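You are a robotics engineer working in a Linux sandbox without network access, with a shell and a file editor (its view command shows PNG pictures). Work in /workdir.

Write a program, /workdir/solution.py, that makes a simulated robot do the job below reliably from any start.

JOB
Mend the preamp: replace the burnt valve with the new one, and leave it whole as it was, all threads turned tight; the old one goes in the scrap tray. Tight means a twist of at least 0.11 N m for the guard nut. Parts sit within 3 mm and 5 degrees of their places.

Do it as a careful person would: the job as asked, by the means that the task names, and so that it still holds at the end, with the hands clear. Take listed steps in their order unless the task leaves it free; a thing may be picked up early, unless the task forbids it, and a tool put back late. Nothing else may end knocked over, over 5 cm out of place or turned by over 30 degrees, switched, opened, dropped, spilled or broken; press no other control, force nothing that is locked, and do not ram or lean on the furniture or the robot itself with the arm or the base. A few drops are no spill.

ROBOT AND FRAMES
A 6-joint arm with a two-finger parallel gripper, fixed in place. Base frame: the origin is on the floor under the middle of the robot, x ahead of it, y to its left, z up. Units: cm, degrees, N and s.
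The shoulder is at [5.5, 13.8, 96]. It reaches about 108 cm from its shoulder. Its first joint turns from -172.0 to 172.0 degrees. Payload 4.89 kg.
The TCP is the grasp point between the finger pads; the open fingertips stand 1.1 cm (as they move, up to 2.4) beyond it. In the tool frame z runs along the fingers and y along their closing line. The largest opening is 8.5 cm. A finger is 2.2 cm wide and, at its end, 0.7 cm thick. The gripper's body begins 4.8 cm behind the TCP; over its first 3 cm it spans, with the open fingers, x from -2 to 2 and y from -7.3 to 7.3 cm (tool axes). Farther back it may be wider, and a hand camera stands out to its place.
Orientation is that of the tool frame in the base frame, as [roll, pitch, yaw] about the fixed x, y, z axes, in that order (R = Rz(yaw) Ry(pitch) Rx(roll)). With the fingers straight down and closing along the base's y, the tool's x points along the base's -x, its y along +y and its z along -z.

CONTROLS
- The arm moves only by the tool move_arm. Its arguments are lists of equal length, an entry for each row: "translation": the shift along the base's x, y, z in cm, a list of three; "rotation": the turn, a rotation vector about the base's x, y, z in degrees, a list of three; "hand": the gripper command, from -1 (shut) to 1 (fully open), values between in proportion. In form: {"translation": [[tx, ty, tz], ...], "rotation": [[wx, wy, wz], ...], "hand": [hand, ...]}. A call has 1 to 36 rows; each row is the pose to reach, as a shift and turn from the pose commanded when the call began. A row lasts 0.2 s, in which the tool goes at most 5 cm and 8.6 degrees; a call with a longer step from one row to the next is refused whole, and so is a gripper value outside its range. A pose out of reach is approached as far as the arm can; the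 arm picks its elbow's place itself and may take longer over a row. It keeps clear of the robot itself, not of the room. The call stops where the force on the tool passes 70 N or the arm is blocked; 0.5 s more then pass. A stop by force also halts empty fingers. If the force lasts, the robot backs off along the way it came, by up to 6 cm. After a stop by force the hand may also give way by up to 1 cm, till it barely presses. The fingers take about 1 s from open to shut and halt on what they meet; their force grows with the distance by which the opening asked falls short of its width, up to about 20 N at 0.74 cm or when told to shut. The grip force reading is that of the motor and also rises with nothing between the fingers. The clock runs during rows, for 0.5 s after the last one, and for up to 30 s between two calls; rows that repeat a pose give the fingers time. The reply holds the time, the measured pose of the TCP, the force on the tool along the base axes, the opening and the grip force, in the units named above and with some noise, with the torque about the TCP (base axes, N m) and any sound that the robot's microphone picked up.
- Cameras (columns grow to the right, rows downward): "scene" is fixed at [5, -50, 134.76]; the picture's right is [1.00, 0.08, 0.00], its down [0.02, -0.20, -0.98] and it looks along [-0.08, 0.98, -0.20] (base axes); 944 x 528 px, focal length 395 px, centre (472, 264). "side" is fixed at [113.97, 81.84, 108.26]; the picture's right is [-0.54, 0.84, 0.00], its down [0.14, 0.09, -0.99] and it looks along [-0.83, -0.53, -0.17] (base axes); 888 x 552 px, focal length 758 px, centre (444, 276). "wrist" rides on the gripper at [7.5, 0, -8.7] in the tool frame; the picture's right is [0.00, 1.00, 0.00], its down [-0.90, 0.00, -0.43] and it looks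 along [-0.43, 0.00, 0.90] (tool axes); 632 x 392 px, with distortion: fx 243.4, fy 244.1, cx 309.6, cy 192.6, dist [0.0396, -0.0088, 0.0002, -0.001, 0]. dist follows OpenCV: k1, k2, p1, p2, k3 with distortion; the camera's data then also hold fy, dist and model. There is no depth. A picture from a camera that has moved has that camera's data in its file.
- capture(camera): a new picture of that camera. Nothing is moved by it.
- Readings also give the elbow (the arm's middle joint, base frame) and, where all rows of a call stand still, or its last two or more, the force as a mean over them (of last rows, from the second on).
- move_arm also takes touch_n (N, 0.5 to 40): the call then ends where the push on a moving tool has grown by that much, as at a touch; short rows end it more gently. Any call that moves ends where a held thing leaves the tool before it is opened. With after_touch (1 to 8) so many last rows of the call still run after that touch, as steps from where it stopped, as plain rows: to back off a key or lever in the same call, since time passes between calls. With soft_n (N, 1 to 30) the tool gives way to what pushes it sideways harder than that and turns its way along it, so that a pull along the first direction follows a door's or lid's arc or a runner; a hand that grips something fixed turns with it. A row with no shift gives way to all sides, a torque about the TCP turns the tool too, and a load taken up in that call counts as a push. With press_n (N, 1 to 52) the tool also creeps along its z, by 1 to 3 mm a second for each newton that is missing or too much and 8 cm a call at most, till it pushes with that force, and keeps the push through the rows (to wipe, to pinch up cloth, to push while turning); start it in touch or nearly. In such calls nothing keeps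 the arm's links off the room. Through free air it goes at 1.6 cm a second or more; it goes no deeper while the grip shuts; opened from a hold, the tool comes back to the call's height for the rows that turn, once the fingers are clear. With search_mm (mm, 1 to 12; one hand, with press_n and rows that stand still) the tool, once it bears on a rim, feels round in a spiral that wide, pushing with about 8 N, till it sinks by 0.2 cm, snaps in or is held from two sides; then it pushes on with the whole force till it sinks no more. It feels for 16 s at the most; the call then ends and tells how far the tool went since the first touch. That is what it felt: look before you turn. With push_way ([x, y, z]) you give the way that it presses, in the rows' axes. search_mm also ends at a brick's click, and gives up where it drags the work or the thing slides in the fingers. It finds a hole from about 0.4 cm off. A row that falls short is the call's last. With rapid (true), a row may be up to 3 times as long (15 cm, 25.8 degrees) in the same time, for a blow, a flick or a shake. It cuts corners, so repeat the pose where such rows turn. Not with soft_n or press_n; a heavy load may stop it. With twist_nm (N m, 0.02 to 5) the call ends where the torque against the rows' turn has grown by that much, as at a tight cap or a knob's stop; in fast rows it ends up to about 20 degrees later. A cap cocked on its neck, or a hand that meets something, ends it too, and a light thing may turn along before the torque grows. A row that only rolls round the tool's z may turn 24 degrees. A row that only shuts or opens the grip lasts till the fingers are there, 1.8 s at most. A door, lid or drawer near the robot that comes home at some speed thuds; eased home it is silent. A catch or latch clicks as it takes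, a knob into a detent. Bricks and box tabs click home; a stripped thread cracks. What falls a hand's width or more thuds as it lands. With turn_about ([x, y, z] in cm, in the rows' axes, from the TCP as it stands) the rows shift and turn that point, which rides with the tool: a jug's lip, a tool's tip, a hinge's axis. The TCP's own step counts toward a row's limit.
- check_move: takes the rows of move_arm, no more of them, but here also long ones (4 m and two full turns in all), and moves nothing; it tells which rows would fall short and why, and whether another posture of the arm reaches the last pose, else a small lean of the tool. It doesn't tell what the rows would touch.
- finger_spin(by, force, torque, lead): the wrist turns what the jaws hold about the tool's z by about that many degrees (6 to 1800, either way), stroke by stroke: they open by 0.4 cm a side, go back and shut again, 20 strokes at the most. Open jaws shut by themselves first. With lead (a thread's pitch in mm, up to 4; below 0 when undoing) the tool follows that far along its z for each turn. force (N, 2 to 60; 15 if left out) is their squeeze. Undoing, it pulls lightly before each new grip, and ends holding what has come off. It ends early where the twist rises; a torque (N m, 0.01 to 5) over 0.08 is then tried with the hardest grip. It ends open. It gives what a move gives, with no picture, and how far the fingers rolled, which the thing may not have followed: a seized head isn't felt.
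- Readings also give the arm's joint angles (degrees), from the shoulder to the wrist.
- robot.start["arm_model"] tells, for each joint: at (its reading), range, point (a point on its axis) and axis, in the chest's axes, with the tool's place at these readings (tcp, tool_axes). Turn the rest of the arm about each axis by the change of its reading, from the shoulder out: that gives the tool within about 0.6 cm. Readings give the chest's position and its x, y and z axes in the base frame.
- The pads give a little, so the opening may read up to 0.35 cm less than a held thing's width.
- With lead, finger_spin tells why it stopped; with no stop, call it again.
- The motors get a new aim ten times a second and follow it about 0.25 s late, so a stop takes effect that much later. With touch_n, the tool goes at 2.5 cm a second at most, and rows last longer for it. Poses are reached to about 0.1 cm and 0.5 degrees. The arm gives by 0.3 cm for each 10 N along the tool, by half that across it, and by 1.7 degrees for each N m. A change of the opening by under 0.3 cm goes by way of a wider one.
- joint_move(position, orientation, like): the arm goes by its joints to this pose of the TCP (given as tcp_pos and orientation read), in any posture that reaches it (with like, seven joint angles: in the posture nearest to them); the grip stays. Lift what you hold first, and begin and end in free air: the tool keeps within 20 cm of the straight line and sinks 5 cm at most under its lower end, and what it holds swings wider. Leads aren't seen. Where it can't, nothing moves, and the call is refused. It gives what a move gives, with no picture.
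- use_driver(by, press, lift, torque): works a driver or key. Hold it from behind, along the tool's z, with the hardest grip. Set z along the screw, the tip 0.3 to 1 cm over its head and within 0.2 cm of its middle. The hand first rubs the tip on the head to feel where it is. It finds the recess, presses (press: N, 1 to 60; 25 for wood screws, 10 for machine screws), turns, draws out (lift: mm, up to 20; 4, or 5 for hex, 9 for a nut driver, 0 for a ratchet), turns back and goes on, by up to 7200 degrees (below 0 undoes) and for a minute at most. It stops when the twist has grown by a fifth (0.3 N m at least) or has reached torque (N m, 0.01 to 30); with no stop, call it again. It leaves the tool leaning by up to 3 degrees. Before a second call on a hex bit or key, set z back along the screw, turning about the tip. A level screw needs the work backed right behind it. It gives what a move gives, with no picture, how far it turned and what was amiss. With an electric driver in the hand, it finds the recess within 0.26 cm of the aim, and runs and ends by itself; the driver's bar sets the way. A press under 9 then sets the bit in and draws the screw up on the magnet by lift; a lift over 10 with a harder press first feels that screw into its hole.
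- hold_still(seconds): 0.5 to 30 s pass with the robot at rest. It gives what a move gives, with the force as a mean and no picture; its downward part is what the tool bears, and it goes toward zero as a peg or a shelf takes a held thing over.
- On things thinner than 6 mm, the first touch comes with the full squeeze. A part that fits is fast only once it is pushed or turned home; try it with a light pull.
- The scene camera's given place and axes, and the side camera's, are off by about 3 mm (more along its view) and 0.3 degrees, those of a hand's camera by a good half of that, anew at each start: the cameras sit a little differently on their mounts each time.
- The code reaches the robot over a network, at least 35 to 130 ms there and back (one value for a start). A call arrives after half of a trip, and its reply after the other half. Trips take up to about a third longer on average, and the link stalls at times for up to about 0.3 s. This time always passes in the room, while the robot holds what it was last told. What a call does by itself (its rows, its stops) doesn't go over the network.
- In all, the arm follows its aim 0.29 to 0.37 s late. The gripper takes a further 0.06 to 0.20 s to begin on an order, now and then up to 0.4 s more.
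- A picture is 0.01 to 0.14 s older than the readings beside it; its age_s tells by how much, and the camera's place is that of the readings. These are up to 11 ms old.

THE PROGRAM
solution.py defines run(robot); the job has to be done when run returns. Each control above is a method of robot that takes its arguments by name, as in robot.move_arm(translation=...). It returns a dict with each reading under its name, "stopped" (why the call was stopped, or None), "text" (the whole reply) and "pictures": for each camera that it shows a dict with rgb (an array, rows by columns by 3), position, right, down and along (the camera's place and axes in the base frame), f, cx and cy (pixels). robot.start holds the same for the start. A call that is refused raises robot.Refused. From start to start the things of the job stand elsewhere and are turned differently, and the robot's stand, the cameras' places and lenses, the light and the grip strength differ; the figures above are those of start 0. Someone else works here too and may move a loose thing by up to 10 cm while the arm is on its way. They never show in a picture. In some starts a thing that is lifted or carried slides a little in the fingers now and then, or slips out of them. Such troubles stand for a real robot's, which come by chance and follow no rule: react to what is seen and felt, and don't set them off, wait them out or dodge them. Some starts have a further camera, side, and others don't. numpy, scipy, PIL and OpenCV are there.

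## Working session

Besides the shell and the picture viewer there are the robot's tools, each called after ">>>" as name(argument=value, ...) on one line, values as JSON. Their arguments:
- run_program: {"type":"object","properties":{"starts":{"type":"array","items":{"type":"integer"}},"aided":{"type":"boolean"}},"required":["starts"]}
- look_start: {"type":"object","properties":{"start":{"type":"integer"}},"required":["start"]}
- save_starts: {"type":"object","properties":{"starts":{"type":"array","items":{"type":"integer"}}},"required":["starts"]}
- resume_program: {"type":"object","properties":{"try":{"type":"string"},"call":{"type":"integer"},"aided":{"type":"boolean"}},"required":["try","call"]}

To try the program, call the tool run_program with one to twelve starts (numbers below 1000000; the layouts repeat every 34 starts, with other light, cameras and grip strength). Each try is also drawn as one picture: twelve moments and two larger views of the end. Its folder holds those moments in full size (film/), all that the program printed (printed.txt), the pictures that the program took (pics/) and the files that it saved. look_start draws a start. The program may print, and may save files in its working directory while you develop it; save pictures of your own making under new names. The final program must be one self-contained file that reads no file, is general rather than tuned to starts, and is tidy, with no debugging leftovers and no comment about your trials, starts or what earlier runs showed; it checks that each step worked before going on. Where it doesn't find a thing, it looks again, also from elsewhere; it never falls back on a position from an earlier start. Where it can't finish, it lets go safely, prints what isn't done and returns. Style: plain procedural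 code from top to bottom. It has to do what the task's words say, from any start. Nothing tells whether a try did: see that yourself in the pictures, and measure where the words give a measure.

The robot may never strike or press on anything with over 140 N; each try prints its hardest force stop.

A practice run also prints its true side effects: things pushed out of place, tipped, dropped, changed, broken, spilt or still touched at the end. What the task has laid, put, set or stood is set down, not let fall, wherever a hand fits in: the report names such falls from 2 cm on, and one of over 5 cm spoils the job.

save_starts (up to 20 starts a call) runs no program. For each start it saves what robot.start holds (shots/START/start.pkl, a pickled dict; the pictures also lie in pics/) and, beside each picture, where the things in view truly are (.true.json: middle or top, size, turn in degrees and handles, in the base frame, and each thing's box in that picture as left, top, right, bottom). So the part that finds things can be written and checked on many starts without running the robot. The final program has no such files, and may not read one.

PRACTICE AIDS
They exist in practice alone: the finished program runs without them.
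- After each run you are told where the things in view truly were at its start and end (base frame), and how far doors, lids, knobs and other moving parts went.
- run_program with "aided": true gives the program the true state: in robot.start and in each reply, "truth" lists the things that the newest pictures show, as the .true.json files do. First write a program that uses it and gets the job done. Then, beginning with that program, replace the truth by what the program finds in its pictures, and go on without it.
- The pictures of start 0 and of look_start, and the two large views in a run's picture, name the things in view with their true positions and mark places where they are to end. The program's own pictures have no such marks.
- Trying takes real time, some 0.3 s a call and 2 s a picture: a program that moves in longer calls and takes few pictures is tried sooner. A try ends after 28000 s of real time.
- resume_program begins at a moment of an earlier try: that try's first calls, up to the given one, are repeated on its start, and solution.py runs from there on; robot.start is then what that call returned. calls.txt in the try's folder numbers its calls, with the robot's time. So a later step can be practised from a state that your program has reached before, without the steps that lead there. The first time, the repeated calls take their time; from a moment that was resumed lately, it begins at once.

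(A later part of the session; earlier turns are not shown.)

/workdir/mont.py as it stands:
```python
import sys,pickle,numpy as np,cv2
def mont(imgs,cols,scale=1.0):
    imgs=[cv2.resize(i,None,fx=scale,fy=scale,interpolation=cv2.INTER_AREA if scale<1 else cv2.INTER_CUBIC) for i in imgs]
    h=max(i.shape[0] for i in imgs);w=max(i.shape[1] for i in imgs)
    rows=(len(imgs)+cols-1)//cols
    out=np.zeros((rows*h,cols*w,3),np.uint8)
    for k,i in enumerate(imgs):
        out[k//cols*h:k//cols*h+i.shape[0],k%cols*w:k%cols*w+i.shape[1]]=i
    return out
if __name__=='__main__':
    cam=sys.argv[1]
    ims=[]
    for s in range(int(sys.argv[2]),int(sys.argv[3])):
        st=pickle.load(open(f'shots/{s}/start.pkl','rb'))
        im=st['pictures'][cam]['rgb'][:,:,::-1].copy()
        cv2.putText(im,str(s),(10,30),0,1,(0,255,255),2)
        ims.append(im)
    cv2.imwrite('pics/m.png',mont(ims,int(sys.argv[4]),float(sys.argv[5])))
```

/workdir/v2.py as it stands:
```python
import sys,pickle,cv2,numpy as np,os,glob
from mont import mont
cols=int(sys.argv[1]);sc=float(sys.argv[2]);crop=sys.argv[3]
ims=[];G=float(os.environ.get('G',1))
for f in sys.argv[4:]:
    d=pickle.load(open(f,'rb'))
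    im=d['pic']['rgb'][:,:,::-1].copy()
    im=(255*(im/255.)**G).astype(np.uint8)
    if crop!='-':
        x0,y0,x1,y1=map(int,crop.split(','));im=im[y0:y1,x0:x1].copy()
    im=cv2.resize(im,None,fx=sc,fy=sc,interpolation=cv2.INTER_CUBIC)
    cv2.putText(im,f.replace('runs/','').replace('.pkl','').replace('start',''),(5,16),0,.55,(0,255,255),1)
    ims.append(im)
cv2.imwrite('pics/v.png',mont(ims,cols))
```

View /workdir/pics/v.png

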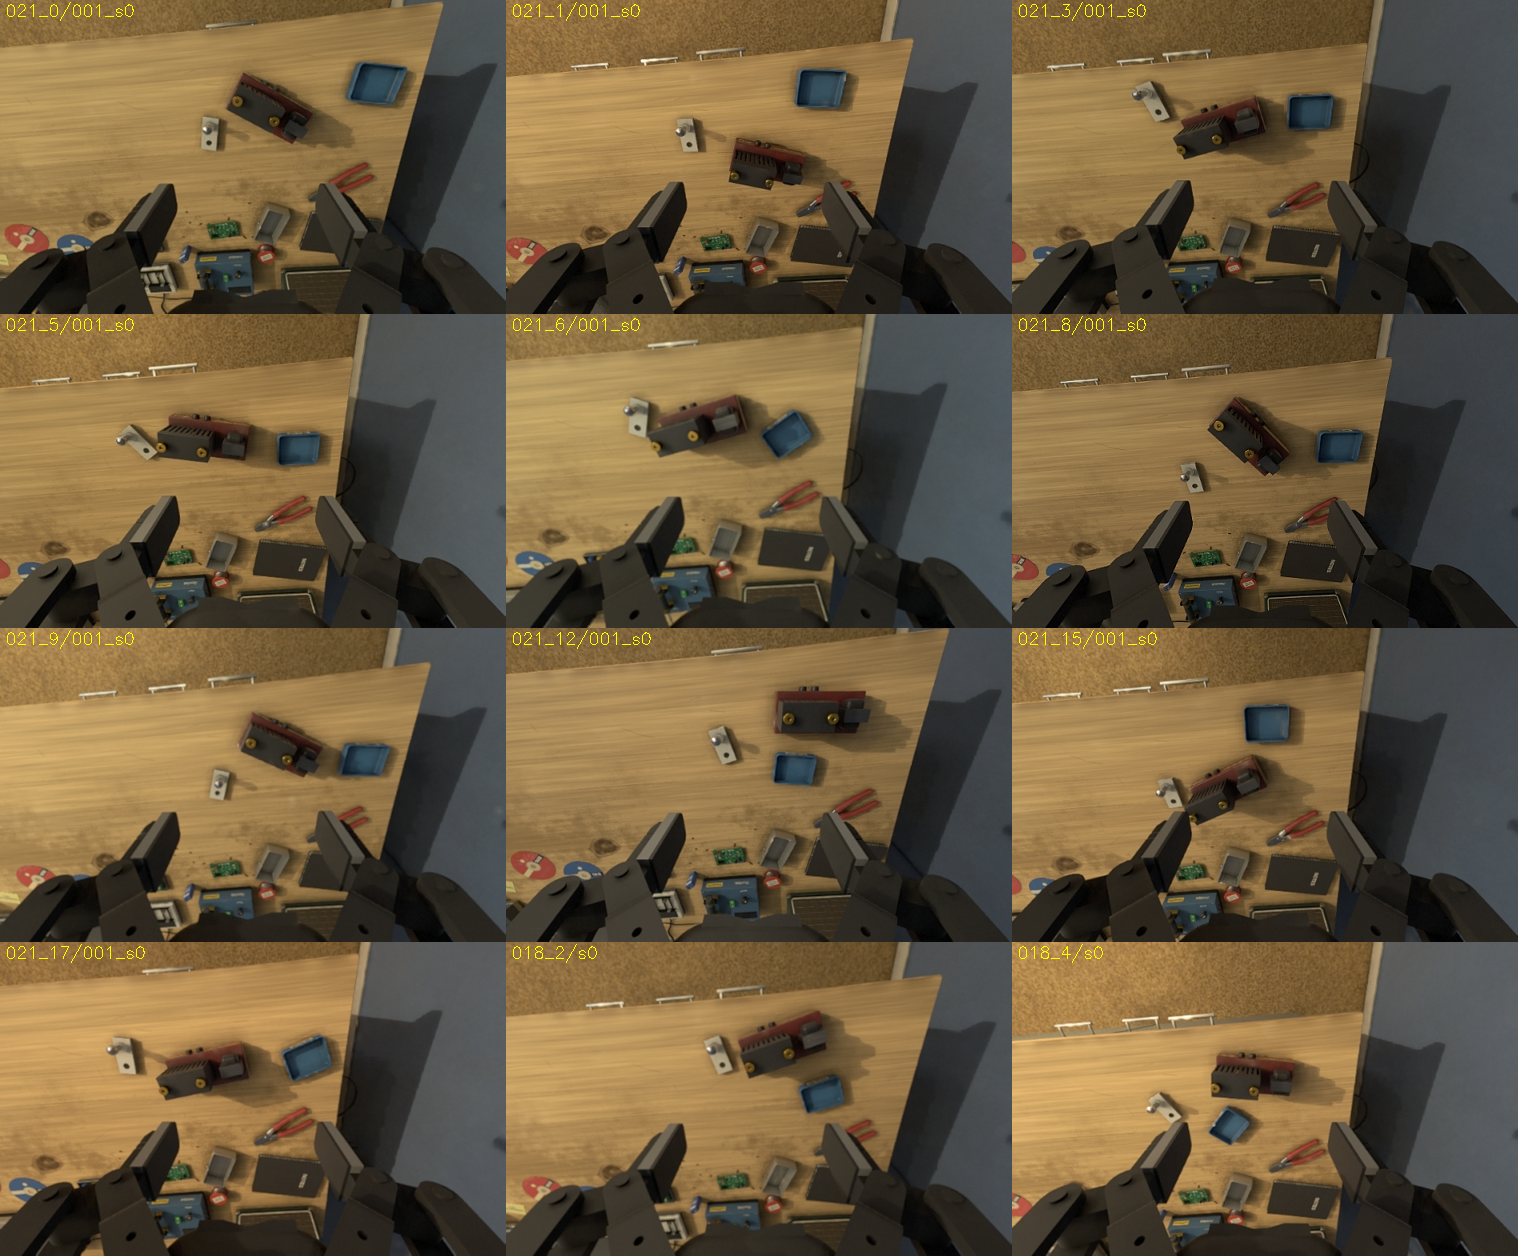

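```bash
cd /workdir; for r in 006 007 008 009 014 015 016; do echo $r $(ls runs/${r}_start0/ | grep pkl | sed 's/.pkl//'); done; cat dev/e13.py | head -30; G=0.7 python3 v2.py 4 1.0 120,0,500,290 runs/018_start2/{k0,k1,k2,k3,k4,k5,v0,v1}.pkl runs/020_start1/{003_nut,004_lifted,006_down,007_left_nut}.pkl
```

```text
006 c0 c1 c2 d0 d1 d2 d3 d4 d5 d6 d7
007 d2 d3 d4 d5 d6 d7
008 d2 d3 d3s d4 d5 d6 d7 d8 d9
009 d0 d1 d2 d3 d4 d5 d6 d7 d8
014 d0 d1 d2 d3 d4
015 c0 d0 d1 d3
016 c0 c1 c2 d0 d1 e
def run(robot):
    init(robot); S['hand']=hand_for(7)
    c=np.array([61.2,43.37,0]); R=Rdown(101); u=np.array([np.cos(np.radians(-79)),np.sin(np.radians(-79)),0])
    s=c+3.6*u
    go([80,22,97],R,hand=hand_for(3)); go([80,22,83]); snap('d0'); settle([80,22,78.6],R); go(hand=-1,extra=2,tag='grip')
    go([80,22,95]); go(s+[0,0,95]); settle(s+[0,0,90.3],R); q=snap('d1')
    for k in range(8):
        settle(s+[0,0,90.0],R)
        r=go(S['p']+[0,0,-1.0],step=.1,touch_n=3,tag=f'try')
        if r['tcp_pos'][2]<89.7: break
        go(s+[0,0,90.1])
    for k in range(5):
        r=spin(by=900,force=15,lead=0.8,torque=0.13)
        q=snap(f'c{k}'); print([(t['centre'],t['yaw'],t['tilt']) for t in things(q,'guard nut') if t['centre'][2]>80])
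        if r['stopped']: break
    go(S['p']+[0,0,3]);q=snap('e')
```

View /workdir/pics/v.png

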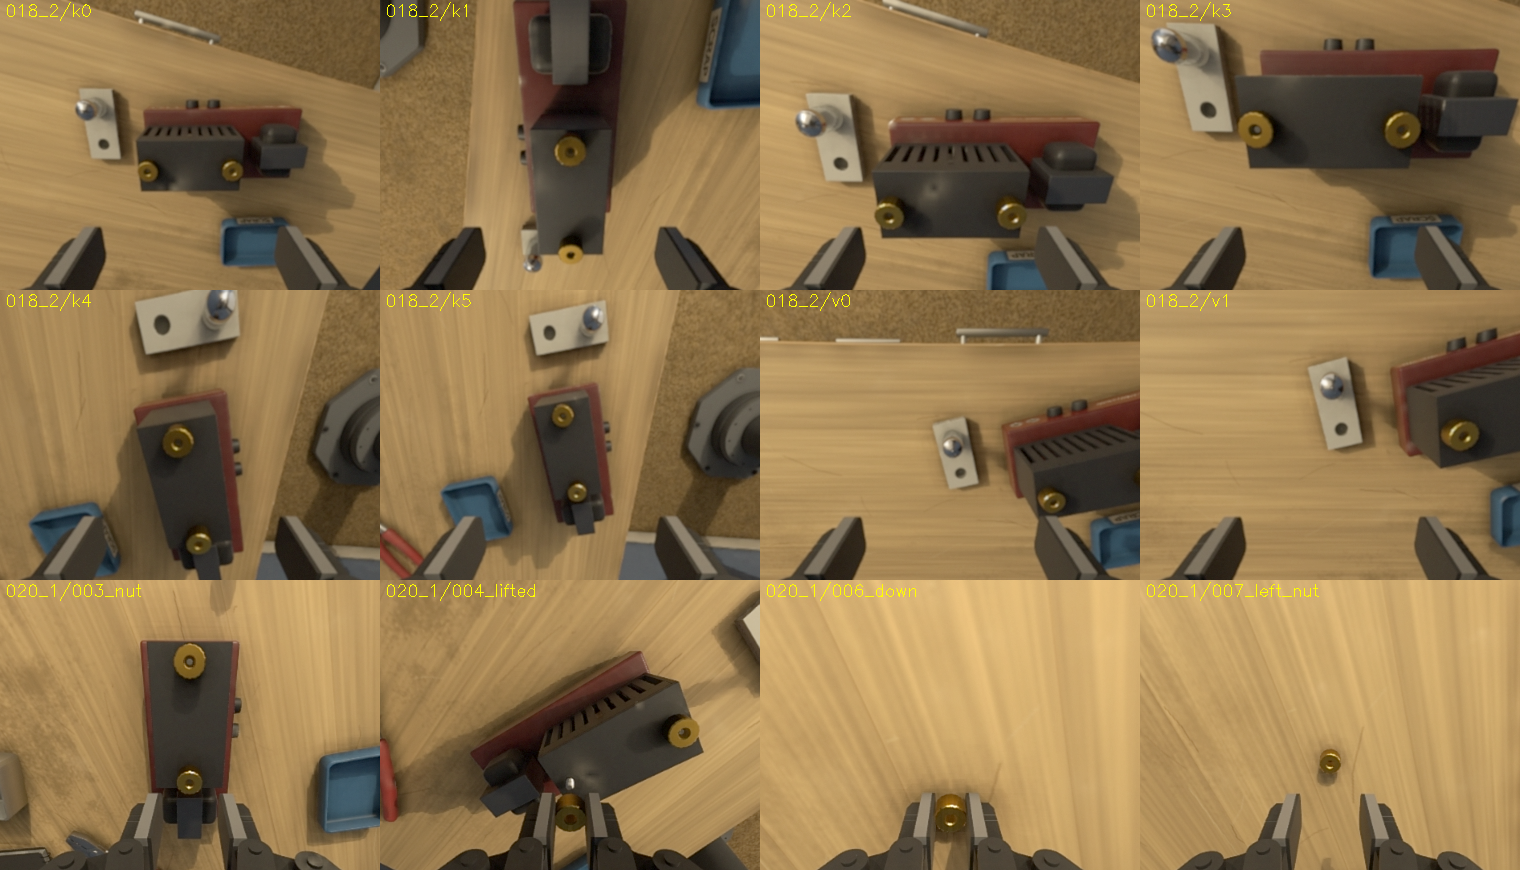

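```bash
cd /workdir; G=0.7 python3 v2.py 5 0.95 150,10,470,330 runs/006_start0/{c0,c2,d0,d2,d3,d4,d5,d6,d7}.pkl runs/007_start0/{d2,d3,d4,d5,d6,d7}.pkl runs/008_start0/{d2,d3,d4,d6,d8}.pkl
```

```text
(no output)
```

View /workdir/pics/v.png

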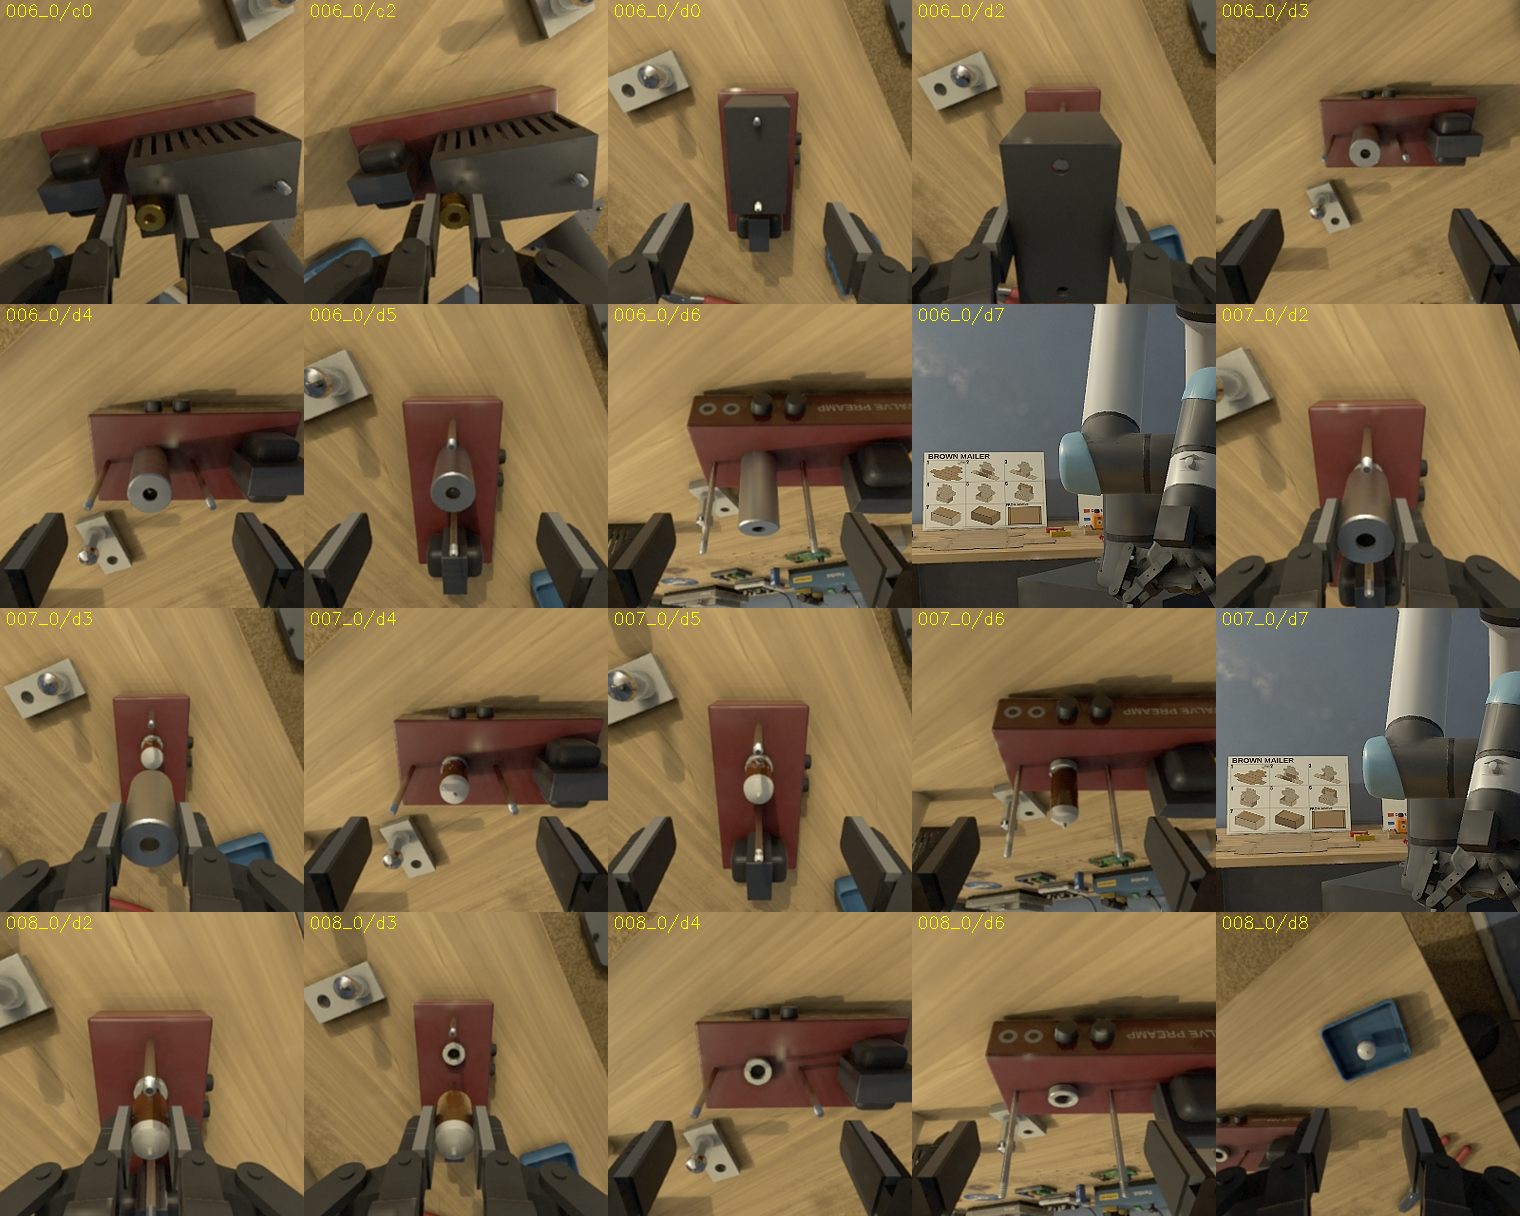

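```bash
cd /workdir; python3 - <<'E'
import pickle,glob,json,collections
d=pickle.load(open('runs/018_start2/k2.pkl','rb'))
print({k:v for k,v in d['pic'].items() if k!='rgb'}); print(d['r'])
sz=collections.defaultdict(set)
for f in glob.glob('shots/*/pics/*.true.json'):
    for t in json.load(open(f))['things']:
        sz[t['name']].add((tuple(t['size']),tuple(t.get('foot_top_z',()))))
for k in sz:
    if any(s in k for s in('valve','guard','scrap')): print(k,sz[k])
for s in range(20):
    st=pickle.load(open(f'shots/{s}/start.pkl','rb')); p=st['pictures']['wrist']
    print(s,st['tcp_pos'],st['orientation'],st['chest position'],p['rgb'].shape,p['f'],p['cx'],p['cy'],p['dist'][:2],list(st['pictures']), st['arm_model']['joints'][0]['point'] if 'joints' in st['arm_model'] else '')
print(st['arm_model'])
E
cat dev/e14.py
```

```text
{'position': array([57.89, 38.57, 99.68]), 'right': array([-0.8598,  0.5108, -0.0009]), 'down': array([0.4607, 0.7762, 0.4304]), 'along': array([ 0.2205,  0.3697, -0.9026]), 'f': 243.4, 'cx': 309.6, 'cy': 192.6, 'fy': 244.1, 'dist': array([ 0.0396, -0.0088,  0.0002, -0.001 ,  0.    ]), 'model': 'radial', 'age_s': 0.035}
{'stopped': None, 'text': "t: 17.8\ntcp_pos: [61.76, 44.96, 91.02]\norientation: [-180.0, 0.0, -120.8]\nforce: [0.1, 0.5, 0.8]\nmean force: [-0.02, -0.07, -0.15]\ntorque: [-0.01, -0.02, 0.01]\nopening: 8.53\ngrasp_force: 0.1\njoint angles: [28.1, 35.1, 0.0, 78.4, 113.4, 90.1, -31.1]\nelbow: [27.38, 12.12, 130.99]\njoints allow a turn about the tool's z of: [200.0, -140.0]\nchest position: [-0.02, -0.02, 96.0]\nchest axes: [[1.0, 0.0, 0.0], [0.0, 1.0, 0.0], [0.0, 0.0, 1.0]]", 't': 17.8, 'tcp_pos': [61.76, 44.96, 91.02], 'orientation': [-180.0, 0.0, -120.8], 'force': [0.1, 0.5, 0.8], 'mean force': [-0.02, -0.07, -0.15], 'torque':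 [-0.01, -0.02, 0.01], 'opening': 8.53, 'grasp_force': 0.1, 'joint angles': [28.1, 35.1, 0.0, 78.4, 113.4, 90.1, -31.1], 'elbow': [27.38, 12.12, 130.99], "joints allow a turn about the tool's z of": [200.0, -140.0], 'chest position': [-0.02, -0.02, 96.0], 'chest axes': [[1.0, 0.0, 0.0], [0.0, 1.0, 0.0], [0.0, 0.0, 1.0]], 'truth': [{'name': 'valve preamp', 'centre': [58.5, 46.4, 81.6], 'size': [17.0, 8.8, 11.3], 'yaw': -31.0, 'tilt': 0, 'foot_top_z': [76.0, 87.3]}, {'name': 'valve shield', 'centre': [61.7, 44.9, 82.8], 'size': [2.9, 2.9, 5.8], 'yaw': -31.0, 'tilt': 0, 'foot_top_z': [79.9, 85.7]}, {'name': 'valve guard', 'centre': [61.7, 44.9, 83.2], 'size': [9.2, 4.8, 6.6], 'yaw': -31.0, 'tilt': 0, 'foot_top_z': [79.9, 86.5]}, {'name': 'new valve', 'centre': [68.7, 36.1, 79.2], 'size': [2.1, 2.1, 5.2], 'yaw': -31.0, 'tilt': 0, 'foot_top_z': [76.6, 81.8]}, {'name': 'guard nut', 'centre': [58.6, 46.8, 87.1], 'size': [1.7, 1.7, 1.2], 'yaw': -31.0, 'tilt': 0, 'foot_top_z': [86.5, 87.7]}, {'name': 'guard nut', 'centre': [64.8, 43.1, 87.1], 'size': [1.7, 1.7, 1.2], 'yaw': -31.0, 'tilt': 0, 'foot_top_z': [86.5, 87.7]}, {'name': 'scrap', 'top': [61.5, 62.9, 76.4], 'size': [8.9, 6.9], 'yaw': -29.0}, {'name': 'valve holder', 'centre': [69.9, 38.0, 76.6], 'size': [3.6, 8.0, 1.2], 'yaw': -31.0, 'tilt': 0, 'foot_top_z': [76.0, 77.2]}, {'name': 'scrap tray', 'centre': [61.5, 62.9, 77.1], 'size': [9.5, 7.5, 2.2], 'yaw': -29.0, 'tilt': 0, 'foot_top_z': [76.0, 78.2]}, {'name': 'tool drawer', 'centre': [70.3, 47.0, 62.3], 'handles': [[56.4, 33.0, 66.0]], 'moves': 'slides', 'axis': [-0.71, -0.71, 0.0], 'now': 0.0, 'shut_open': [0.0, 32.0]}, {'name': 'pliers', 'centre': [67.0, 77.7, 76.8], 'size': [17.3, 4.0, 1.6], 'yaw': -17.0, 'tilt': 1, 'foot_top_z': [75.8, 77.7], 'handles': [[63.4, 79.6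, 76.7]]}, {'name': 'open pedal shell', 'centre': [88.0, 73.2, 77.8], 'size': [6.6, 12.0, 3.6], 'yaw': -69.0, 'tilt': 0, 'foot_top_z': [76.0, 79.6]}]}
valve preamp {((17.0, 8.8, 11.3), (76.0, 87.3))}
valve shield {((2.9, 2.9, 5.8), (79.9, 85.7))}
valve guard {((9.2, 4.8, 6.6), (79.9, 86.5))}
new valve {((2.1, 2.1, 5.2), (76.6, 81.8))}
guard nut {((1.7, 1.7, 1.2), (86.5, 87.7))}
scrap {((8.9, 6.9), ())}
scrap tray {((9.5, 7.5, 2.2), (76.0, 78.2))}
valve holder {((3.6, 8.0, 1.2), (76.0, 77.2))}
0 [56.45, 15.18, 106.73] [-180.0, 0.0, 180.0] [0.01, 0.01, 95.99] (392, 632, 3) 243.4 309.6 192.6 [ 0.0396 -0.0088] ['scene', 'wrist', 'side'] 
1 [52.65, 13.18, 106.76] [180.0, 0.0, -179.9] [-0.01, 0.01, 96.0] (392, 632, 3) 243.4 309.6 192.6 [ 0.0396 -0.0088] ['scene', 'wrist', 'side'] 
2 [33.88, 34.56, 114.06] [-180.0, 0.0, -180.0] [-0.02, -0.02, 96.0] (392, 632, 3) 243.4 309.6 192.6 [ 0.0396 -0.0088] ['scene', 'wrist', 'side'] 
3 [37.47, 27.88, 103.55] [-180.0, -0.1, -179.9] [-0.0, -0.02, 96.0] (392, 632, 3) 243.4 309.6 192.6 [ 0.0396 -0.0088] ['scene', 'wrist', 'side'] 
4 [25.37, 51.8, 104.44] [180.0, 0.0, 180.0] [-0.01, -0.01, 96.0] (392, 632, 3) 243.4 309.6 192.6 [ 0.0396 -0.0088] ['scene', 'wrist', 'side'] 
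5 [22.03, 42.32, 105.34] [180.0, 0.0, -180.0] [-0.01, -0.01, 95.99] (392, 632, 3) 243.4 309.6 192.6 [ 0.0396 -0.0088] ['scene', 'wrist', 'side'] 
6 [63.17, 8.08, 103.28] [-180.0, 0.0, 180.0] [-0.01, -0.01, 96.02] (392, 632, 3) 243.4 309.6 192.6 [ 0.0396 -0.0088] ['scene', 'wrist', 'side'] 
7 [54.3, 3.32, 106.41] [180.0, 0.0, 180.0] [0.01, -0.01, 95.99] (392, 632, 3) 243.4 309.6 192.6 [ 0.0396 -0.0088] ['scene', 'wrist', 'side'] 
8 [41.99, 26.87, 110.49] [180.0, 0.1, 180.0] [-0.01, 0.0, 96.0] (392, 632, 3) 243.4 309.6 192.6 [ 0.0396 -0.0088] ['scene', 'wrist', 'side'] 
9 [28.17, 42.54, 112.79] [180.0, 0.0, -180.0] [-0.0, -0.01, 96.01] (392, 632, 3) 243.4 309.6 192.6 [ 0.0396 -0.0088] ['scene', 'wrist', 'side'] 
10 [43.92, 38.27, 113.93] [-180.0, 0.0, 180.0] [-0.02, 0.0, 95.99] (392, 632, 3) 243.4 309.6 192.6 [ 0.0396 -0.0088] ['scene', 'wrist', 'side'] 
11 [48.68, -9.71, 105.44] [180.0, 0.0, -179.9] [0.02, 0.0, 95.98] (392, 632, 3) 243.4 309.6 192.6 [ 0.0396 -0.0088] ['scene', 'wrist', 'side'] 
12 [43.8, 19.32, 112.82] [180.0, 0.1, 180.0] [0.01, -0.01, 96.01] (392, 632, 3) 243.4 309.6 192.6 [ 0.0396 -0.0088] ['scene', 'wrist', 'side'] 
13 [19.4, 40.96, 109.78] [-180.0, 0.0, 180.0] [0.01, 0.01, 96.01] (392, 632, 3) 243.4 309.6 192.6 [ 0.0396 -0.0088] ['scene', 'wrist', 'side'] 
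14 [52.86, 18.68, 108.46] [-180.0, 0.0, -180.0] [-0.01, 0.01, 96.01] (392, 632, 3) 243.4 309.6 192.6 [ 0.0396 -0.0088] ['scene', 'wrist', 'side'] 
15 [37.52, 39.03, 112.21] [-180.0, 0.0, -180.0] [0.0, -0.01, 95.99] (392, 632, 3) 243.4 309.6 192.6 [ 0.0396 -0.0088] ['scene', 'wrist', 'side'] 
16 [35.82, 26.53, 111.25] [-180.0, 0.0, 180.0] [-0.01, -0.0, 96.01] (392, 632, 3) 243.4 309.6 192.6 [ 0.0396 -0.0088] ['scene', 'wrist', 'side'] 
17 [44.41, 34.2, 113.82] [-180.0, 0.0, 180.0] [-0.01, -0.01, 96.01] (392, 632, 3) 243.4 309.6 192.6 [ 0.0396 -0.0088] ['scene', 'wrist', 'side'] 
18 [33.72, 35.59, 112.13] [-180.0, 0.0, 180.0] [0.01, -0.0, 95.99] (392, 632, 3) 243.4 309.6 192.6 [ 0.0396 -0.0088] ['scene', 'wrist', 'side'] 
19 [57.94, 8.75, 109.4] [-180.0, 0.0, -180.0] [0.02, 0.0, 95.99] (392, 632, 3) 243.4 309.6 192.6 [ 0.0396 -0.0088] ['scene', 'wrist', 'side'] 
{'at': [-5.22, 2.71, 0.0, 94.39, 97.13, 89.97, -5.23], 'range': [[-170.0, 170.0], [-95.0, 112.0], [0.0, 0.0], [2.0, 164.0], [-66.0, 273.0], [-170.0, 170.0], [-175.0, 175.0]], 'point': [[6.0, 0.0, 0.0], [7.26, 13.74, 0.0], [7.26, 13.74, 0.0], [8.07, 0.51, 42.45], [46.81, -3.02, 37.61], [47.96, 9.62, 37.61], [57.93, 8.72, 27.61]], 'axis': [[0.0, 0.0, 1.0], [0.091, 0.9959, 0.0], [0.0, 0.0, 0.0], [0.091, 0.9959, 0.0], [-0.091, -0.9959, 0.0], [-0.9959, 0.091, -0.0006], [0.0006, 0.0005, -1.0]], 'slides': [False, False, False, False, False, False, False], 'tcp': [57.93, 8.72, 13.41], 'tool_axes': [[-1.0, -0.0002, -0.0006], [-0.0002, 1.0, 0.0005], [0.0006, 0.0005, -1.0]]}
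def run(robot):
    init(robot); S['hand']=hand_for(2.7)
    def st():
        q=snap('c'); print([(t['name'],t['centre'],t['yaw']) for t in q['truth'] if t['name'] in('guard nut','valve preamp') and t['centre'][2]>80])
    go(hand=-1,extra=2)
    for k in range(8):
        go(R=Rot.from_euler('z',-1.5,degrees=True).as_matrix()@S['R'],extra=2)
        ts=[robot.hold_still(seconds=.5)['torque'][2] for i in range(4)]
        print(S['r']['orientation'],np.round(np.mean(ts),3),ts); st()
    go(hand=hand_for(2.7),extra=1)
    for tq in (.13,.16,.2,.25,.3,.4,.6):
        r=spin(by=120,force=15,lead=0.8,torque=tq); st()
```

```bash
cd /workdir; cat > vis.py <<'E'
import numpy as np, cv2, pickle
from scipy.spatial.transform import Rotation as Rot
from scipy.optimize import least_squares
from scipy.ndimage import map_coordinates
MOUNT=np.zeros(6)
def load(f):
    d=pickle.load(open(f,'rb')); p=d['pic']; p['truth']=d['truth']; p['r']=d['r']; return p
def T(p,name): return [t for t in p['truth'] if t['name']==name]
def camera(pic):
    R=np.array([pic['right'],pic['down'],pic['along']]).T
    return pic['position']+R@MOUNT[:3], R@Rot.from_rotvec(MOUNT[3:],degrees=True).as_matrix()
def project(pic,P):
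    p,R=camera(pic); q=(P-p)@R
    z=np.maximum(q[...,2],.1); x,y=q[...,0]/z,q[...,1]/z
    k1,k2,p1,p2,k3=pic['dist']; s=np.minimum(x*x+y*y,4); g=1+s*(k1+s*(k2+s*k3))
    return np.stack([pic['f']*(x*g+2*p1*x*y+p2*(s+2*x*x))+pic['cx'], pic['fy']*(y*g+p1*(s+2*y*y)+2*p2*x*y)+pic['cy']],-1)
def plan(pic,c,z,half,res,yaw=0,interp=cv2.INTER_CUBIC):
    hx,hy=(half,half) if np.isscalar(half) else half
    a=np.arange(-hx,hx+1e-6,res); b=np.arange(-hy,hy+1e-6,res); X,Y=np.meshgrid(a,-b)
    cs,sn=np.cos(np.radians(yaw)),np.sin(np.radians(yaw))
    P=np.stack([c[0]+cs*X-sn*Y,c[1]+sn*X+cs*Y,np.full_like(X,z)],-1)
    uv=project(pic,P).astype(np.float32)
    return cv2.remap(pic['rgb'],uv[...,0],uv[...,1],interp)
def out(ims,cols,g=.7):
    from mont import mont
    cv2.imwrite('pics/v.png',mont([(255*(i[:,:,::-1]/255.)**g).astype(np.uint8) for i in ims],cols))
E
python3 - <<'E'
from vis import *
ims=[]
for s in (2,4,7,11):
  for k in range(6):
    p=load(f'runs/018_start{s}/k{k}.pkl')
    for t in T(p,'guard nut'):
        ims.append(plan(p,t['centre'],87.7,1.5,.025))
out(ims,12)
E
```

```text
(no output)
```

View /workdir/pics/v.png

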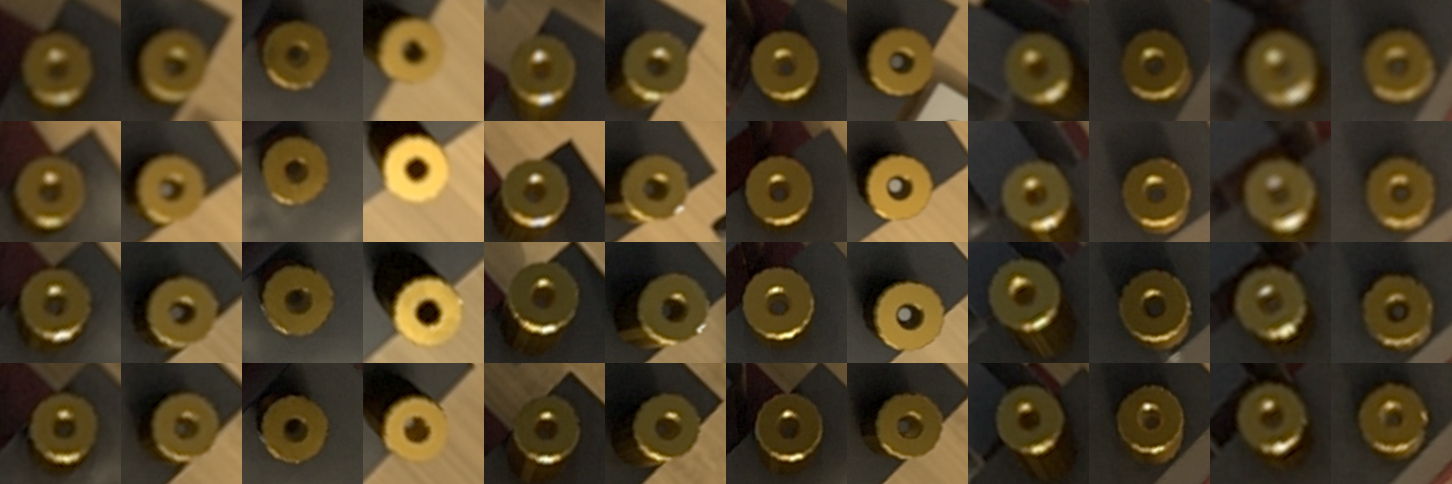

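```bash
cd /workdir; cat >> vis.py <<'E'

def ring(x,y,z,r,n=24):
    a=np.arange(n)*2*np.pi/n; c,s=np.cos(a),np.sin(a)
    return np.stack([x+r*c,y+r*s,z+0*a,-s,c,0*a],1)
def line(a,b,step=.3):
    a,b=np.array(a,float),np.array(b,float); L=np.linalg.norm(b-a); n=max(2,int(L/step))
    f=(np.arange(n)+.5)/n
    return np.hstack([a+f[:,None]*(b-a),np.tile((b-a)/L,(n,1))])
def rect(x0,x1,y0,y1,z,cut=.3,step=.3):
    return np.vstack([line((x0+cut,y0,z),(x1-cut,y0,z),step),line((x1,y0+cut,z),(x1,y1-cut,z),step),line((x1-cut,y1,z),(x0+cut,y1,z),step),line((x0,y1-cut,z),(x0,y0+cut,z),step)])
def Rz(a):
    c,s=np.cos(np.radians(a)),np.sin(np.radians(a)); return np.array([[c,-s,0],[s,c,0],[0,0,1]])
def edges(pic,P,D,reach):
    uv=project(pic,P); t=project(pic,P+.01*D)-uv; t/=np.linalg.norm(t,axis=1,keepdims=True)+1e-9
    n=np.stack([t[:,1],-t[:,0]],1)
    s=np.arange(-reach-1,reach+1.01,.25)
    g=uv[:,None,None]+s[None,:,None,None]*n[:,None,None]+np.array([-1.2,0,1.2])[None,None,:,None]*t[:,None,None]
    if 'im' not in pic: pic['im']=cv2.GaussianBlur(np.sqrt(pic['rgb'].astype(np.float32)+8)*16,(0,0),.6)
    g=g.reshape(len(P),-1,2).astype(np.float32)
    v=cv2.remap(pic['im'],g[...,0],g[...,1],cv2.INTER_CUBIC,borderMode=cv2.BORDER_REPLICATE).reshape(len(P),len(s),3,3).mean(2)
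    m=np.linalg.norm(v[:,4:]-v[:,:-4],axis=2); s=s[2:-2]
    pk=np.zeros_like(m); pk[:,1:-1]=np.where((m[:,1:-1]>=m[:,:-2])&(m[:,1:-1]>m[:,2:]),m[:,1:-1],0)
    k=np.clip(np.argmax(np.sqrt(pk)*np.exp(-.5*(s/reach)**2),1),1,len(s)-2); i=np.arange(len(P))
    a,b,c=m[i,k-1],m[i,k],m[i,k+1]
    off=s[k]+.25*np.clip(.5*(a-c)/np.minimum(a-2*b+c,-1e-6),-1,1)
    h,w=pic['rgb'].shape[:2]
    ok=(uv[:,0]>3)&(uv[:,0]<w-4)&(uv[:,1]>3)&(uv[:,1]<h-4)
    return uv+off[:,None]*n,n,np.clip((pk[i,k]-2)/8,0,1)*ok
def hidden(pic,P):
    uv=project(pic,P); return (uv[:,1]>222)&(np.abs(uv[:,0]-310)>70-0*uv[:,1])|(uv[:,1]>330)
def fit(pics,model,pose,free=(0,1,3),mount=False,reaches=(5,3,2,1.5,1.5),verbose=False):
    pose=np.array(pose,float); free=list(free)
    def place(E,q): R=Rz(q[3]); return E[:,:3]@R.T+q[:3],E[:,3:6]@R.T
    for reach in reaches:
        obs=[]
        for p in pics:
            E=model(Rz(pose[3]).T@(camera(p)[0]-pose[:3])); P,D=place(E,pose)
            uv,n,w=edges(p,P,D,reach); obs.append((p,E,uv,n,w*~hidden(p,P)))
        def res(x):
            q=pose.copy(); q[free]=x[:len(free)]
            if mount: MOUNT[:]=x[len(free):]
            r=[w*((project(p,place(E,q)[0])-uv)*n).sum(1) for p,E,uv,n,w in obs]
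            if mount: r.append(MOUNT/[.2,.2,.3,.2,.2,.2]*.5)
            return np.concatenate(r)
        sol=least_squares(res,np.r_[pose[free],MOUNT if mount else []],loss='cauchy',f_scale=reach/4,diff_step=None,x_scale=1.0,max_nfev=8)
        r=res(sol.x); pose[free]=sol.x[:len(free)]
    w=np.concatenate([o[4] for o in obs]); r=r[:len(w)]
    score=np.mean(w*(np.abs(r)<.6*np.maximum(w,1e-3)))
    if verbose: return pose,score,obs,r
    return pose,score
def draw(obs,pose,sc=3,box=None):
    ims=[]
    for p,E,uv,n,w in obs:
        R=Rz(pose[3]); q=project(p,E[:,:3]@R.T+pose[:3])
        c=q.mean(0); h=box or int(np.abs(q-c).max()+10); x0,y0=int(c[0]-h),int(c[1]-h); s=300/h/2*sc/3
        im=cv2.warpAffine(p['rgb'],np.array([[s,0,-x0*s],[0,s,-y0*s]]),(int(2*h*s),int(2*h*s)),flags=cv2.INTER_CUBIC)
        for a,b,ww in zip(q,uv,w):
            cv2.circle(im,tuple(((a-[x0,y0])*s*16).astype(int)),16,(0,255,0) if ww>.3 and np.linalg.norm(a-b)<.6 else (255,0,0) if ww>.3 else (0,0,255),-1,cv2.LINE_AA,4)
        ims.append(im)
    return ims
E
cat > t1.py <<'E'
from vis import *
import vis,time
def closed(eye): return np.vstack([rect(-4.6,4.6,-2.4,2.4,10.5)]+[ring(x,0,11.65,.83) for x in(-3.6,3.6)])
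ims=[]
M={}
for s in (2,4,7,11,13,16):
    pics=[load(f'runs/018_start{s}/k{k}.pkl') for k in range(6)]
    g=T(pics[0],'valve guard')[0]; q0=[*g['centre'][:2],76,g['yaw']]
    for sub in (range(6),(0,1,5),(2,3,4)):
        MOUNT[:]=0;t=time.time()
        q,sc,obs,r=fit([pics[i] for i in sub],closed,q0,free=(0,1,2,3),mount=True,reaches=(8,6,4,3,2,1.5,1.5),verbose=True)
        print(s,(q-q0).round(2),MOUNT.round(2),round(sc,2),np.median(np.abs(r)).round(2),round(time.time()-t,2))
        if len(sub)==6:
            M[s]=MOUNT.copy()
            if s in(2,4,7): ims+=draw(obs,q,2.5)
out(ims,6)
pickle.dump(M,open('pics/M.pkl','wb'))
E
python3 t1.py
```

```text
2 [-0.02  0.09 -0.15  0.02] [-0.05  0.07 -0.01 -0.27  0.15  0.24] 0.58 0.34 1.17
2 [ 0.04  0.14 -0.31  0.11] [ 0.19  0.05  0.01 -0.18 -0.55 -0.04] 0.65 0.34 0.58
2 [-0.05  0.11 -0.15  0.24] [ 0.15  0.01  0.01 -0.59 -0.49  0.  ] 0.63 0.23 0.53
4 [ 0.06 -0.03 -0.01 -0.28] [-0.02  0.26 -0.04 -0.17  0.14  0.36] 0.68 0.32 1.03
4 [ 0.04 -0.01 -0.08  0.14] [-0.17  0.09  0.06 -0.54  0.61  0.04] 0.75 0.28 0.53
4 [ 0.03 -0.04 -0.14  0.  ] [ 0.21  0.13  0.08 -0.36 -0.59 -0.08] 0.69 0.26 0.41
7 [-0.07 -0.02  0.67 -0.23] [ 0.08  0.19  0.   -0.38 -0.11  0.15] 0.75 0.29 0.77
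7 [-0.07 -0.03  0.53  0.11] [-0.08  0.12  0.1  -0.38  0.35  0.04] 0.81 0.26 0.37
7 [-0.09 -0.01  0.58 -0.23] [ 0.22  0.11  0.08 -0.55 -0.52 -0.01] 0.72 0.18 0.43
11 [-0.04  0.01 -0.19 -0.14] [ 0.12 -0.09 -0.03  0.1   0.22 -0.12] 0.79 0.22 0.72
11 [-0.02  0.   -0.21 -0.23] [ 0.19 -0.08 -0.04  0.17  0.01 -0.02] 0.83 0.26 0.43
11 [-0.07  0.01 -0.17  0.02] [ 0.21 -0.14 -0.02 -0.08 -0.04 -0.38] 0.78 0.14 0.39
13 [-0.08 -0.05  0.05  0.12] [ 0.17  0.13  0.08  0.07 -0.11 -0.07] 0.73 0.31 0.83
13 [-0.07 -0.06 -0.01  0.13] [ 0.17  0.18  0.11  0.28 -0.09 -0.04] 0.82 0.3 0.49
13 [-0.05 -0.06  0.05  0.17] [ 0.13  0.13  0.09  0.15 -0.05 -0.1 ] 0.68 0.26 0.48
16 [-0.   -0.06 -0.18  0.06] [ 0.11  0.04 -0.02 -0.03  0.14 -0.09] 0.68 0.31 0.85
16 [ 0.03 -0.03 -0.23 -0.12] [ 0.32  0.01 -0.02 -0.04 -0.45 -0.02] 0.71 0.28 0.55
16 [-0.02 -0.04 -0.11  0.17] [ 0.21 -0.03 -0.04 -0.42 -0.19 -0.19] 0.69 0.22 0.46
```

View /workdir/pics/v.png

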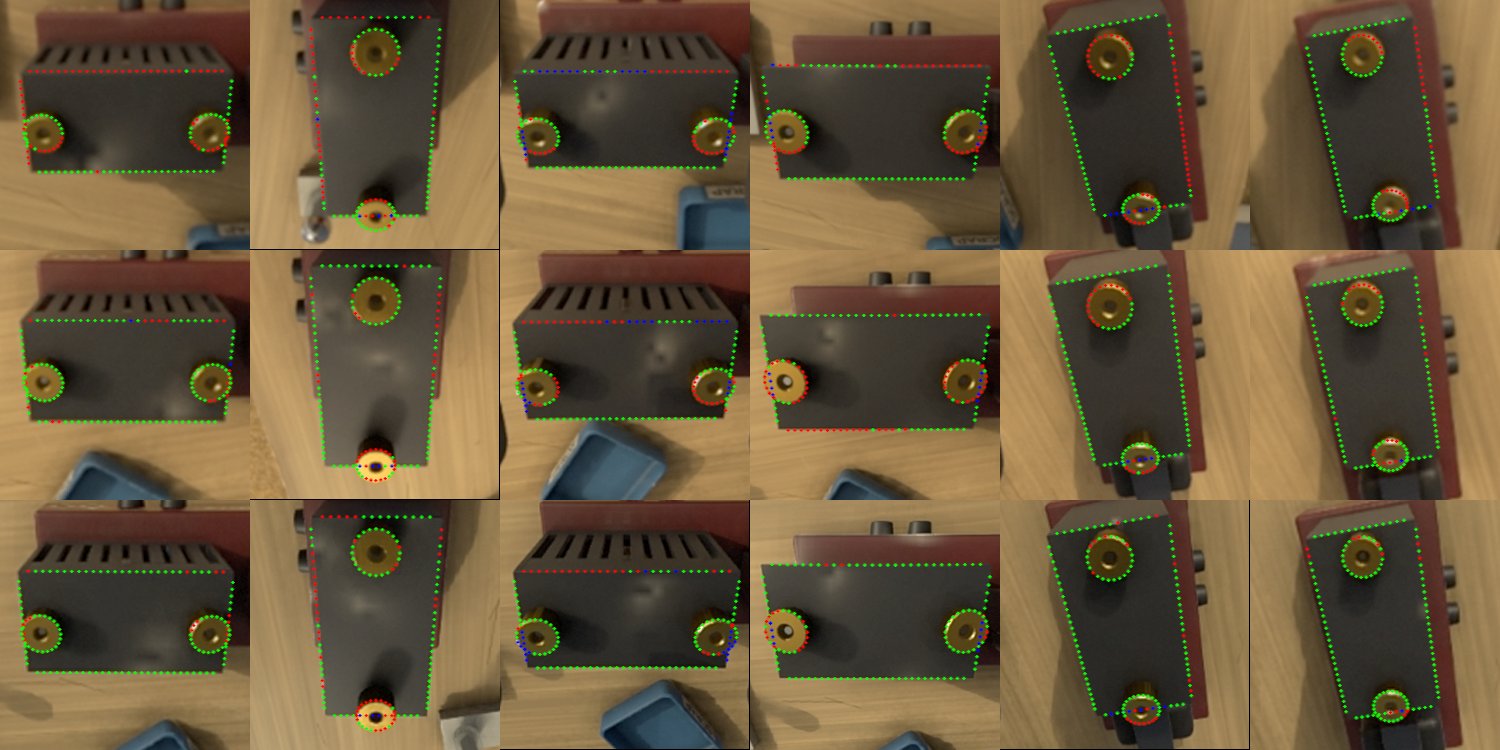

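```bash
cd /workdir; cat > t2.py <<'E'
from vis import *
import vis,time
M=pickle.load(open('pics/M.pkl','rb'))
def closed(g): return np.vstack([rect(-g[0],g[0],-g[1],g[1],10.5)]+[ring(x,0,g[3],g[2]) for x in(-g[4],g[4])])
for gam in (.5,1,1.6,2.2):
  print('gamma',gam)
  for s in (2,4,7,11,13,16):
    pics=[load(f'runs/018_start{s}/k{k}.pkl') for k in range(6)]
    for p in pics: p['im']=cv2.GaussianBlur(((p['rgb'].astype(np.float32)+4)/80)**gam*80/gam,(0,0),.6)
    t=T(pics[0],'valve guard')[0]; q0=np.array([*t['centre'][:2],76,t['yaw']])
    MOUNT[:]=M[s]; g=np.array([4.6,2.4,.83,11.65,3.6]); N=len(closed(g)); n0=len(rect(-4.6,4.6,-2.4,2.4,10.5))
    q,sc=fit(pics,lambda e:closed(g),q0,free=(0,1,2,3),reaches=(5,3,2))
    def cl(g): 
        return np.vstack([rect(-4.6,4.6,-2.4,2.4,10.5)*[g[0]/4.6,g[1]/2.4,1,1,1,1]]+[ring(x,0,g[3],g[2]) for x in(-g[4],g[4])])
    for it in range(4):
        E=cl(g); R=Rz(q[3]); obs=[(p,)+edges(p,E[:,:3]@R.T+q[:3],E[:,3:]@R.T,1.5) for p in pics]
        def res(x):
            MOUNT[:]=x[4:10]; P=cl(x[10:])[:,:3]@Rz(x[3]).T+x[:3]
            return np.concatenate([w*((project(p,P)-uv)*n).sum(1) for p,uv,n,w in obs]+[MOUNT/[.2,.2,.3,.2,.2,.2]*.3])
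        sol=least_squares(res,np.r_[q,MOUNT,g],loss='cauchy',f_scale=.3,max_nfev=10); r=res(sol.x)[:-6].reshape(6,-1); q=sol.x[:4]; g=sol.x[10:]
    w=np.array([o[3] for o in obs])
    print(s,(q-q0).round(2),MOUNT.round(2),g.round(3),np.median(np.abs(r[:,:n0][w[:,:n0]>.5])).round(3),np.median(np.abs(r[:,n0:][w[:,n0:]>.5])).round(3), np.round([p['age_s'] for p in pics],2) if gam==1 else '')
E
python3 t2.py
```

```text
gamma 0.5
2 [0.01 0.11 0.09 0.31] [-0.05  0.15 -0.2  -0.32  0.13  0.03] [ 4.585  2.353  0.864 11.602  3.616] 0.232 0.318 
4 [ 0.07 -0.04 -0.01 -0.3 ] [-0.01  0.24  0.05 -0.2   0.12  0.34] [ 4.567  2.365  0.844 11.655  3.6  ] 0.193 0.303 
7 [-0.06 -0.02  0.71 -0.24] [ 0.08  0.19  0.05 -0.42 -0.11  0.12] [ 4.566  2.372  0.84  11.644  3.596] 0.207 0.234 
11 [-0.04  0.   -0.09 -0.04] [ 0.08 -0.06 -0.05  0.1   0.33 -0.22] [ 4.58   2.37   0.84  11.642  3.6  ] 0.139 0.178 
13 [-0.09 -0.04  0.43  0.3 ] [ 0.14  0.27 -0.13  0.05  0.04 -0.12] [ 4.569  2.348  0.842 11.595  3.594] 0.183 0.278 
16 [ 0.01 -0.05 -0.02  0.47] [ 0.09  0.09 -0.12 -0.03  0.23 -0.33] [ 4.588  2.362  0.851 11.617  3.613] 0.205 0.217 
gamma 1
2 [0.01 0.1  1.98 0.34] [-0.05  0.94 -1.9  -0.37  0.1   0.04] [ 4.587  2.357  0.856 11.605  3.614] 0.166 0.283 [0.03 0.04 0.04 0.02 0.04 0.03]
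4 [ 0.07 -0.04 -0.01 -0.32] [-0.01  0.24  0.05 -0.21  0.08  0.34] [ 4.57   2.371  0.84  11.65   3.601] 0.154 0.291 [0.04 0.03 0.05 0.04 0.04 0.03]
7 [-0.06 -0.02  0.69 -0.28] [ 0.09  0.19  0.06 -0.4  -0.14  0.14] [ 4.568  2.374  0.836 11.644  3.597] 0.177 0.217 [0.03 0.02 0.03 0.02 0.02 0.05]
11 [-0.04 -0.   -0.08 -0.01] [ 0.08 -0.05 -0.06  0.11  0.34 -0.23] [ 4.581  2.376  0.835 11.645  3.601] 0.131 0.186 [0.08 0.1  0.08 0.1  0.1  0.09]
13 [-0.09 -0.04  0.41  0.32] [ 0.14  0.25 -0.11  0.04  0.05 -0.11] [ 4.571  2.35   0.839 11.594  3.597] 0.168 0.258 [0.02 0.04 0.02 0.04 0.02 0.03]
16 [ 0.01 -0.05 -0.05  0.43] [ 0.1   0.07 -0.09 -0.06  0.17 -0.32] [ 4.588  2.367  0.846 11.614  3.615] 0.159 0.214 [0.04 0.04 0.05 0.03 0.03 0.05]
gamma 1.6
2 [0.02 0.09 2.39 0.47] [-0.05  1.11 -2.27 -0.39  0.08 -0.06] [ 4.586  2.363  0.845 11.598  3.617] 0.153 0.28 
4 [ 0.08 -0.05 -0.01 -0.32] [ 0.01  0.23  0.06 -0.21  0.03  0.32] [ 4.567  2.377  0.834 11.647  3.6  ] 0.142 0.266 
7 [-0.05 -0.03  0.67 -0.31] [ 0.1   0.19  0.08 -0.37 -0.18  0.15] [ 4.567  2.379  0.831 11.651  3.6  ] 0.158 0.204 
11 [-0.03 -0.01 -0.06 -0.05] [ 0.08 -0.04 -0.08  0.12  0.33 -0.18] [ 4.58   2.382  0.829 11.649  3.603] 0.107 0.201 
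13 [-0.08 -0.05  0.48  0.38] [ 0.14  0.27 -0.17  0.01  0.05 -0.13] [ 4.574  2.35   0.836 11.591  3.599] 0.2 0.237 
16 [ 0.02 -0.05 -0.08  0.38] [ 0.11  0.06 -0.07 -0.09  0.13 -0.29] [ 4.589  2.378  0.839 11.62   3.619] 0.116 0.222 
gamma 2.2
2 [0.02 0.09 0.1  0.46] [-0.06  0.13 -0.19 -0.35  0.1  -0.09] [ 4.59   2.379  0.836 11.59   3.617] 0.131 0.25 
4 [ 0.09 -0.06  0.02 -0.27] [ 0.    0.25  0.03 -0.19  0.04  0.28] [ 4.561  2.383  0.827 11.647  3.603] 0.13 0.241 
7 [-0.05 -0.03  0.68 -0.36] [ 0.09  0.2   0.07 -0.35 -0.18  0.18] [ 4.565  2.382  0.825 11.651  3.601] 0.153 0.209 
11 [-0.03 -0.01 -0.05 -0.1 ] [ 0.08 -0.03 -0.11  0.13  0.32 -0.13] [ 4.59   2.391  0.824 11.652  3.609] 0.103 0.157 
13 [-0.08 -0.06  6.78  0.34] [ 0.17  3.03 -5.85  0.14 -0.05 -0.1 ] [ 4.576  2.345  0.833 11.596  3.598] 0.175 0.183 
16 [ 0.02 -0.06 -0.1   0.28] [ 0.11  0.06 -0.05 -0.06  0.12 -0.21] [ 4.584  2.401  0.829 11.643  3.616] 0.085 0.213 
```

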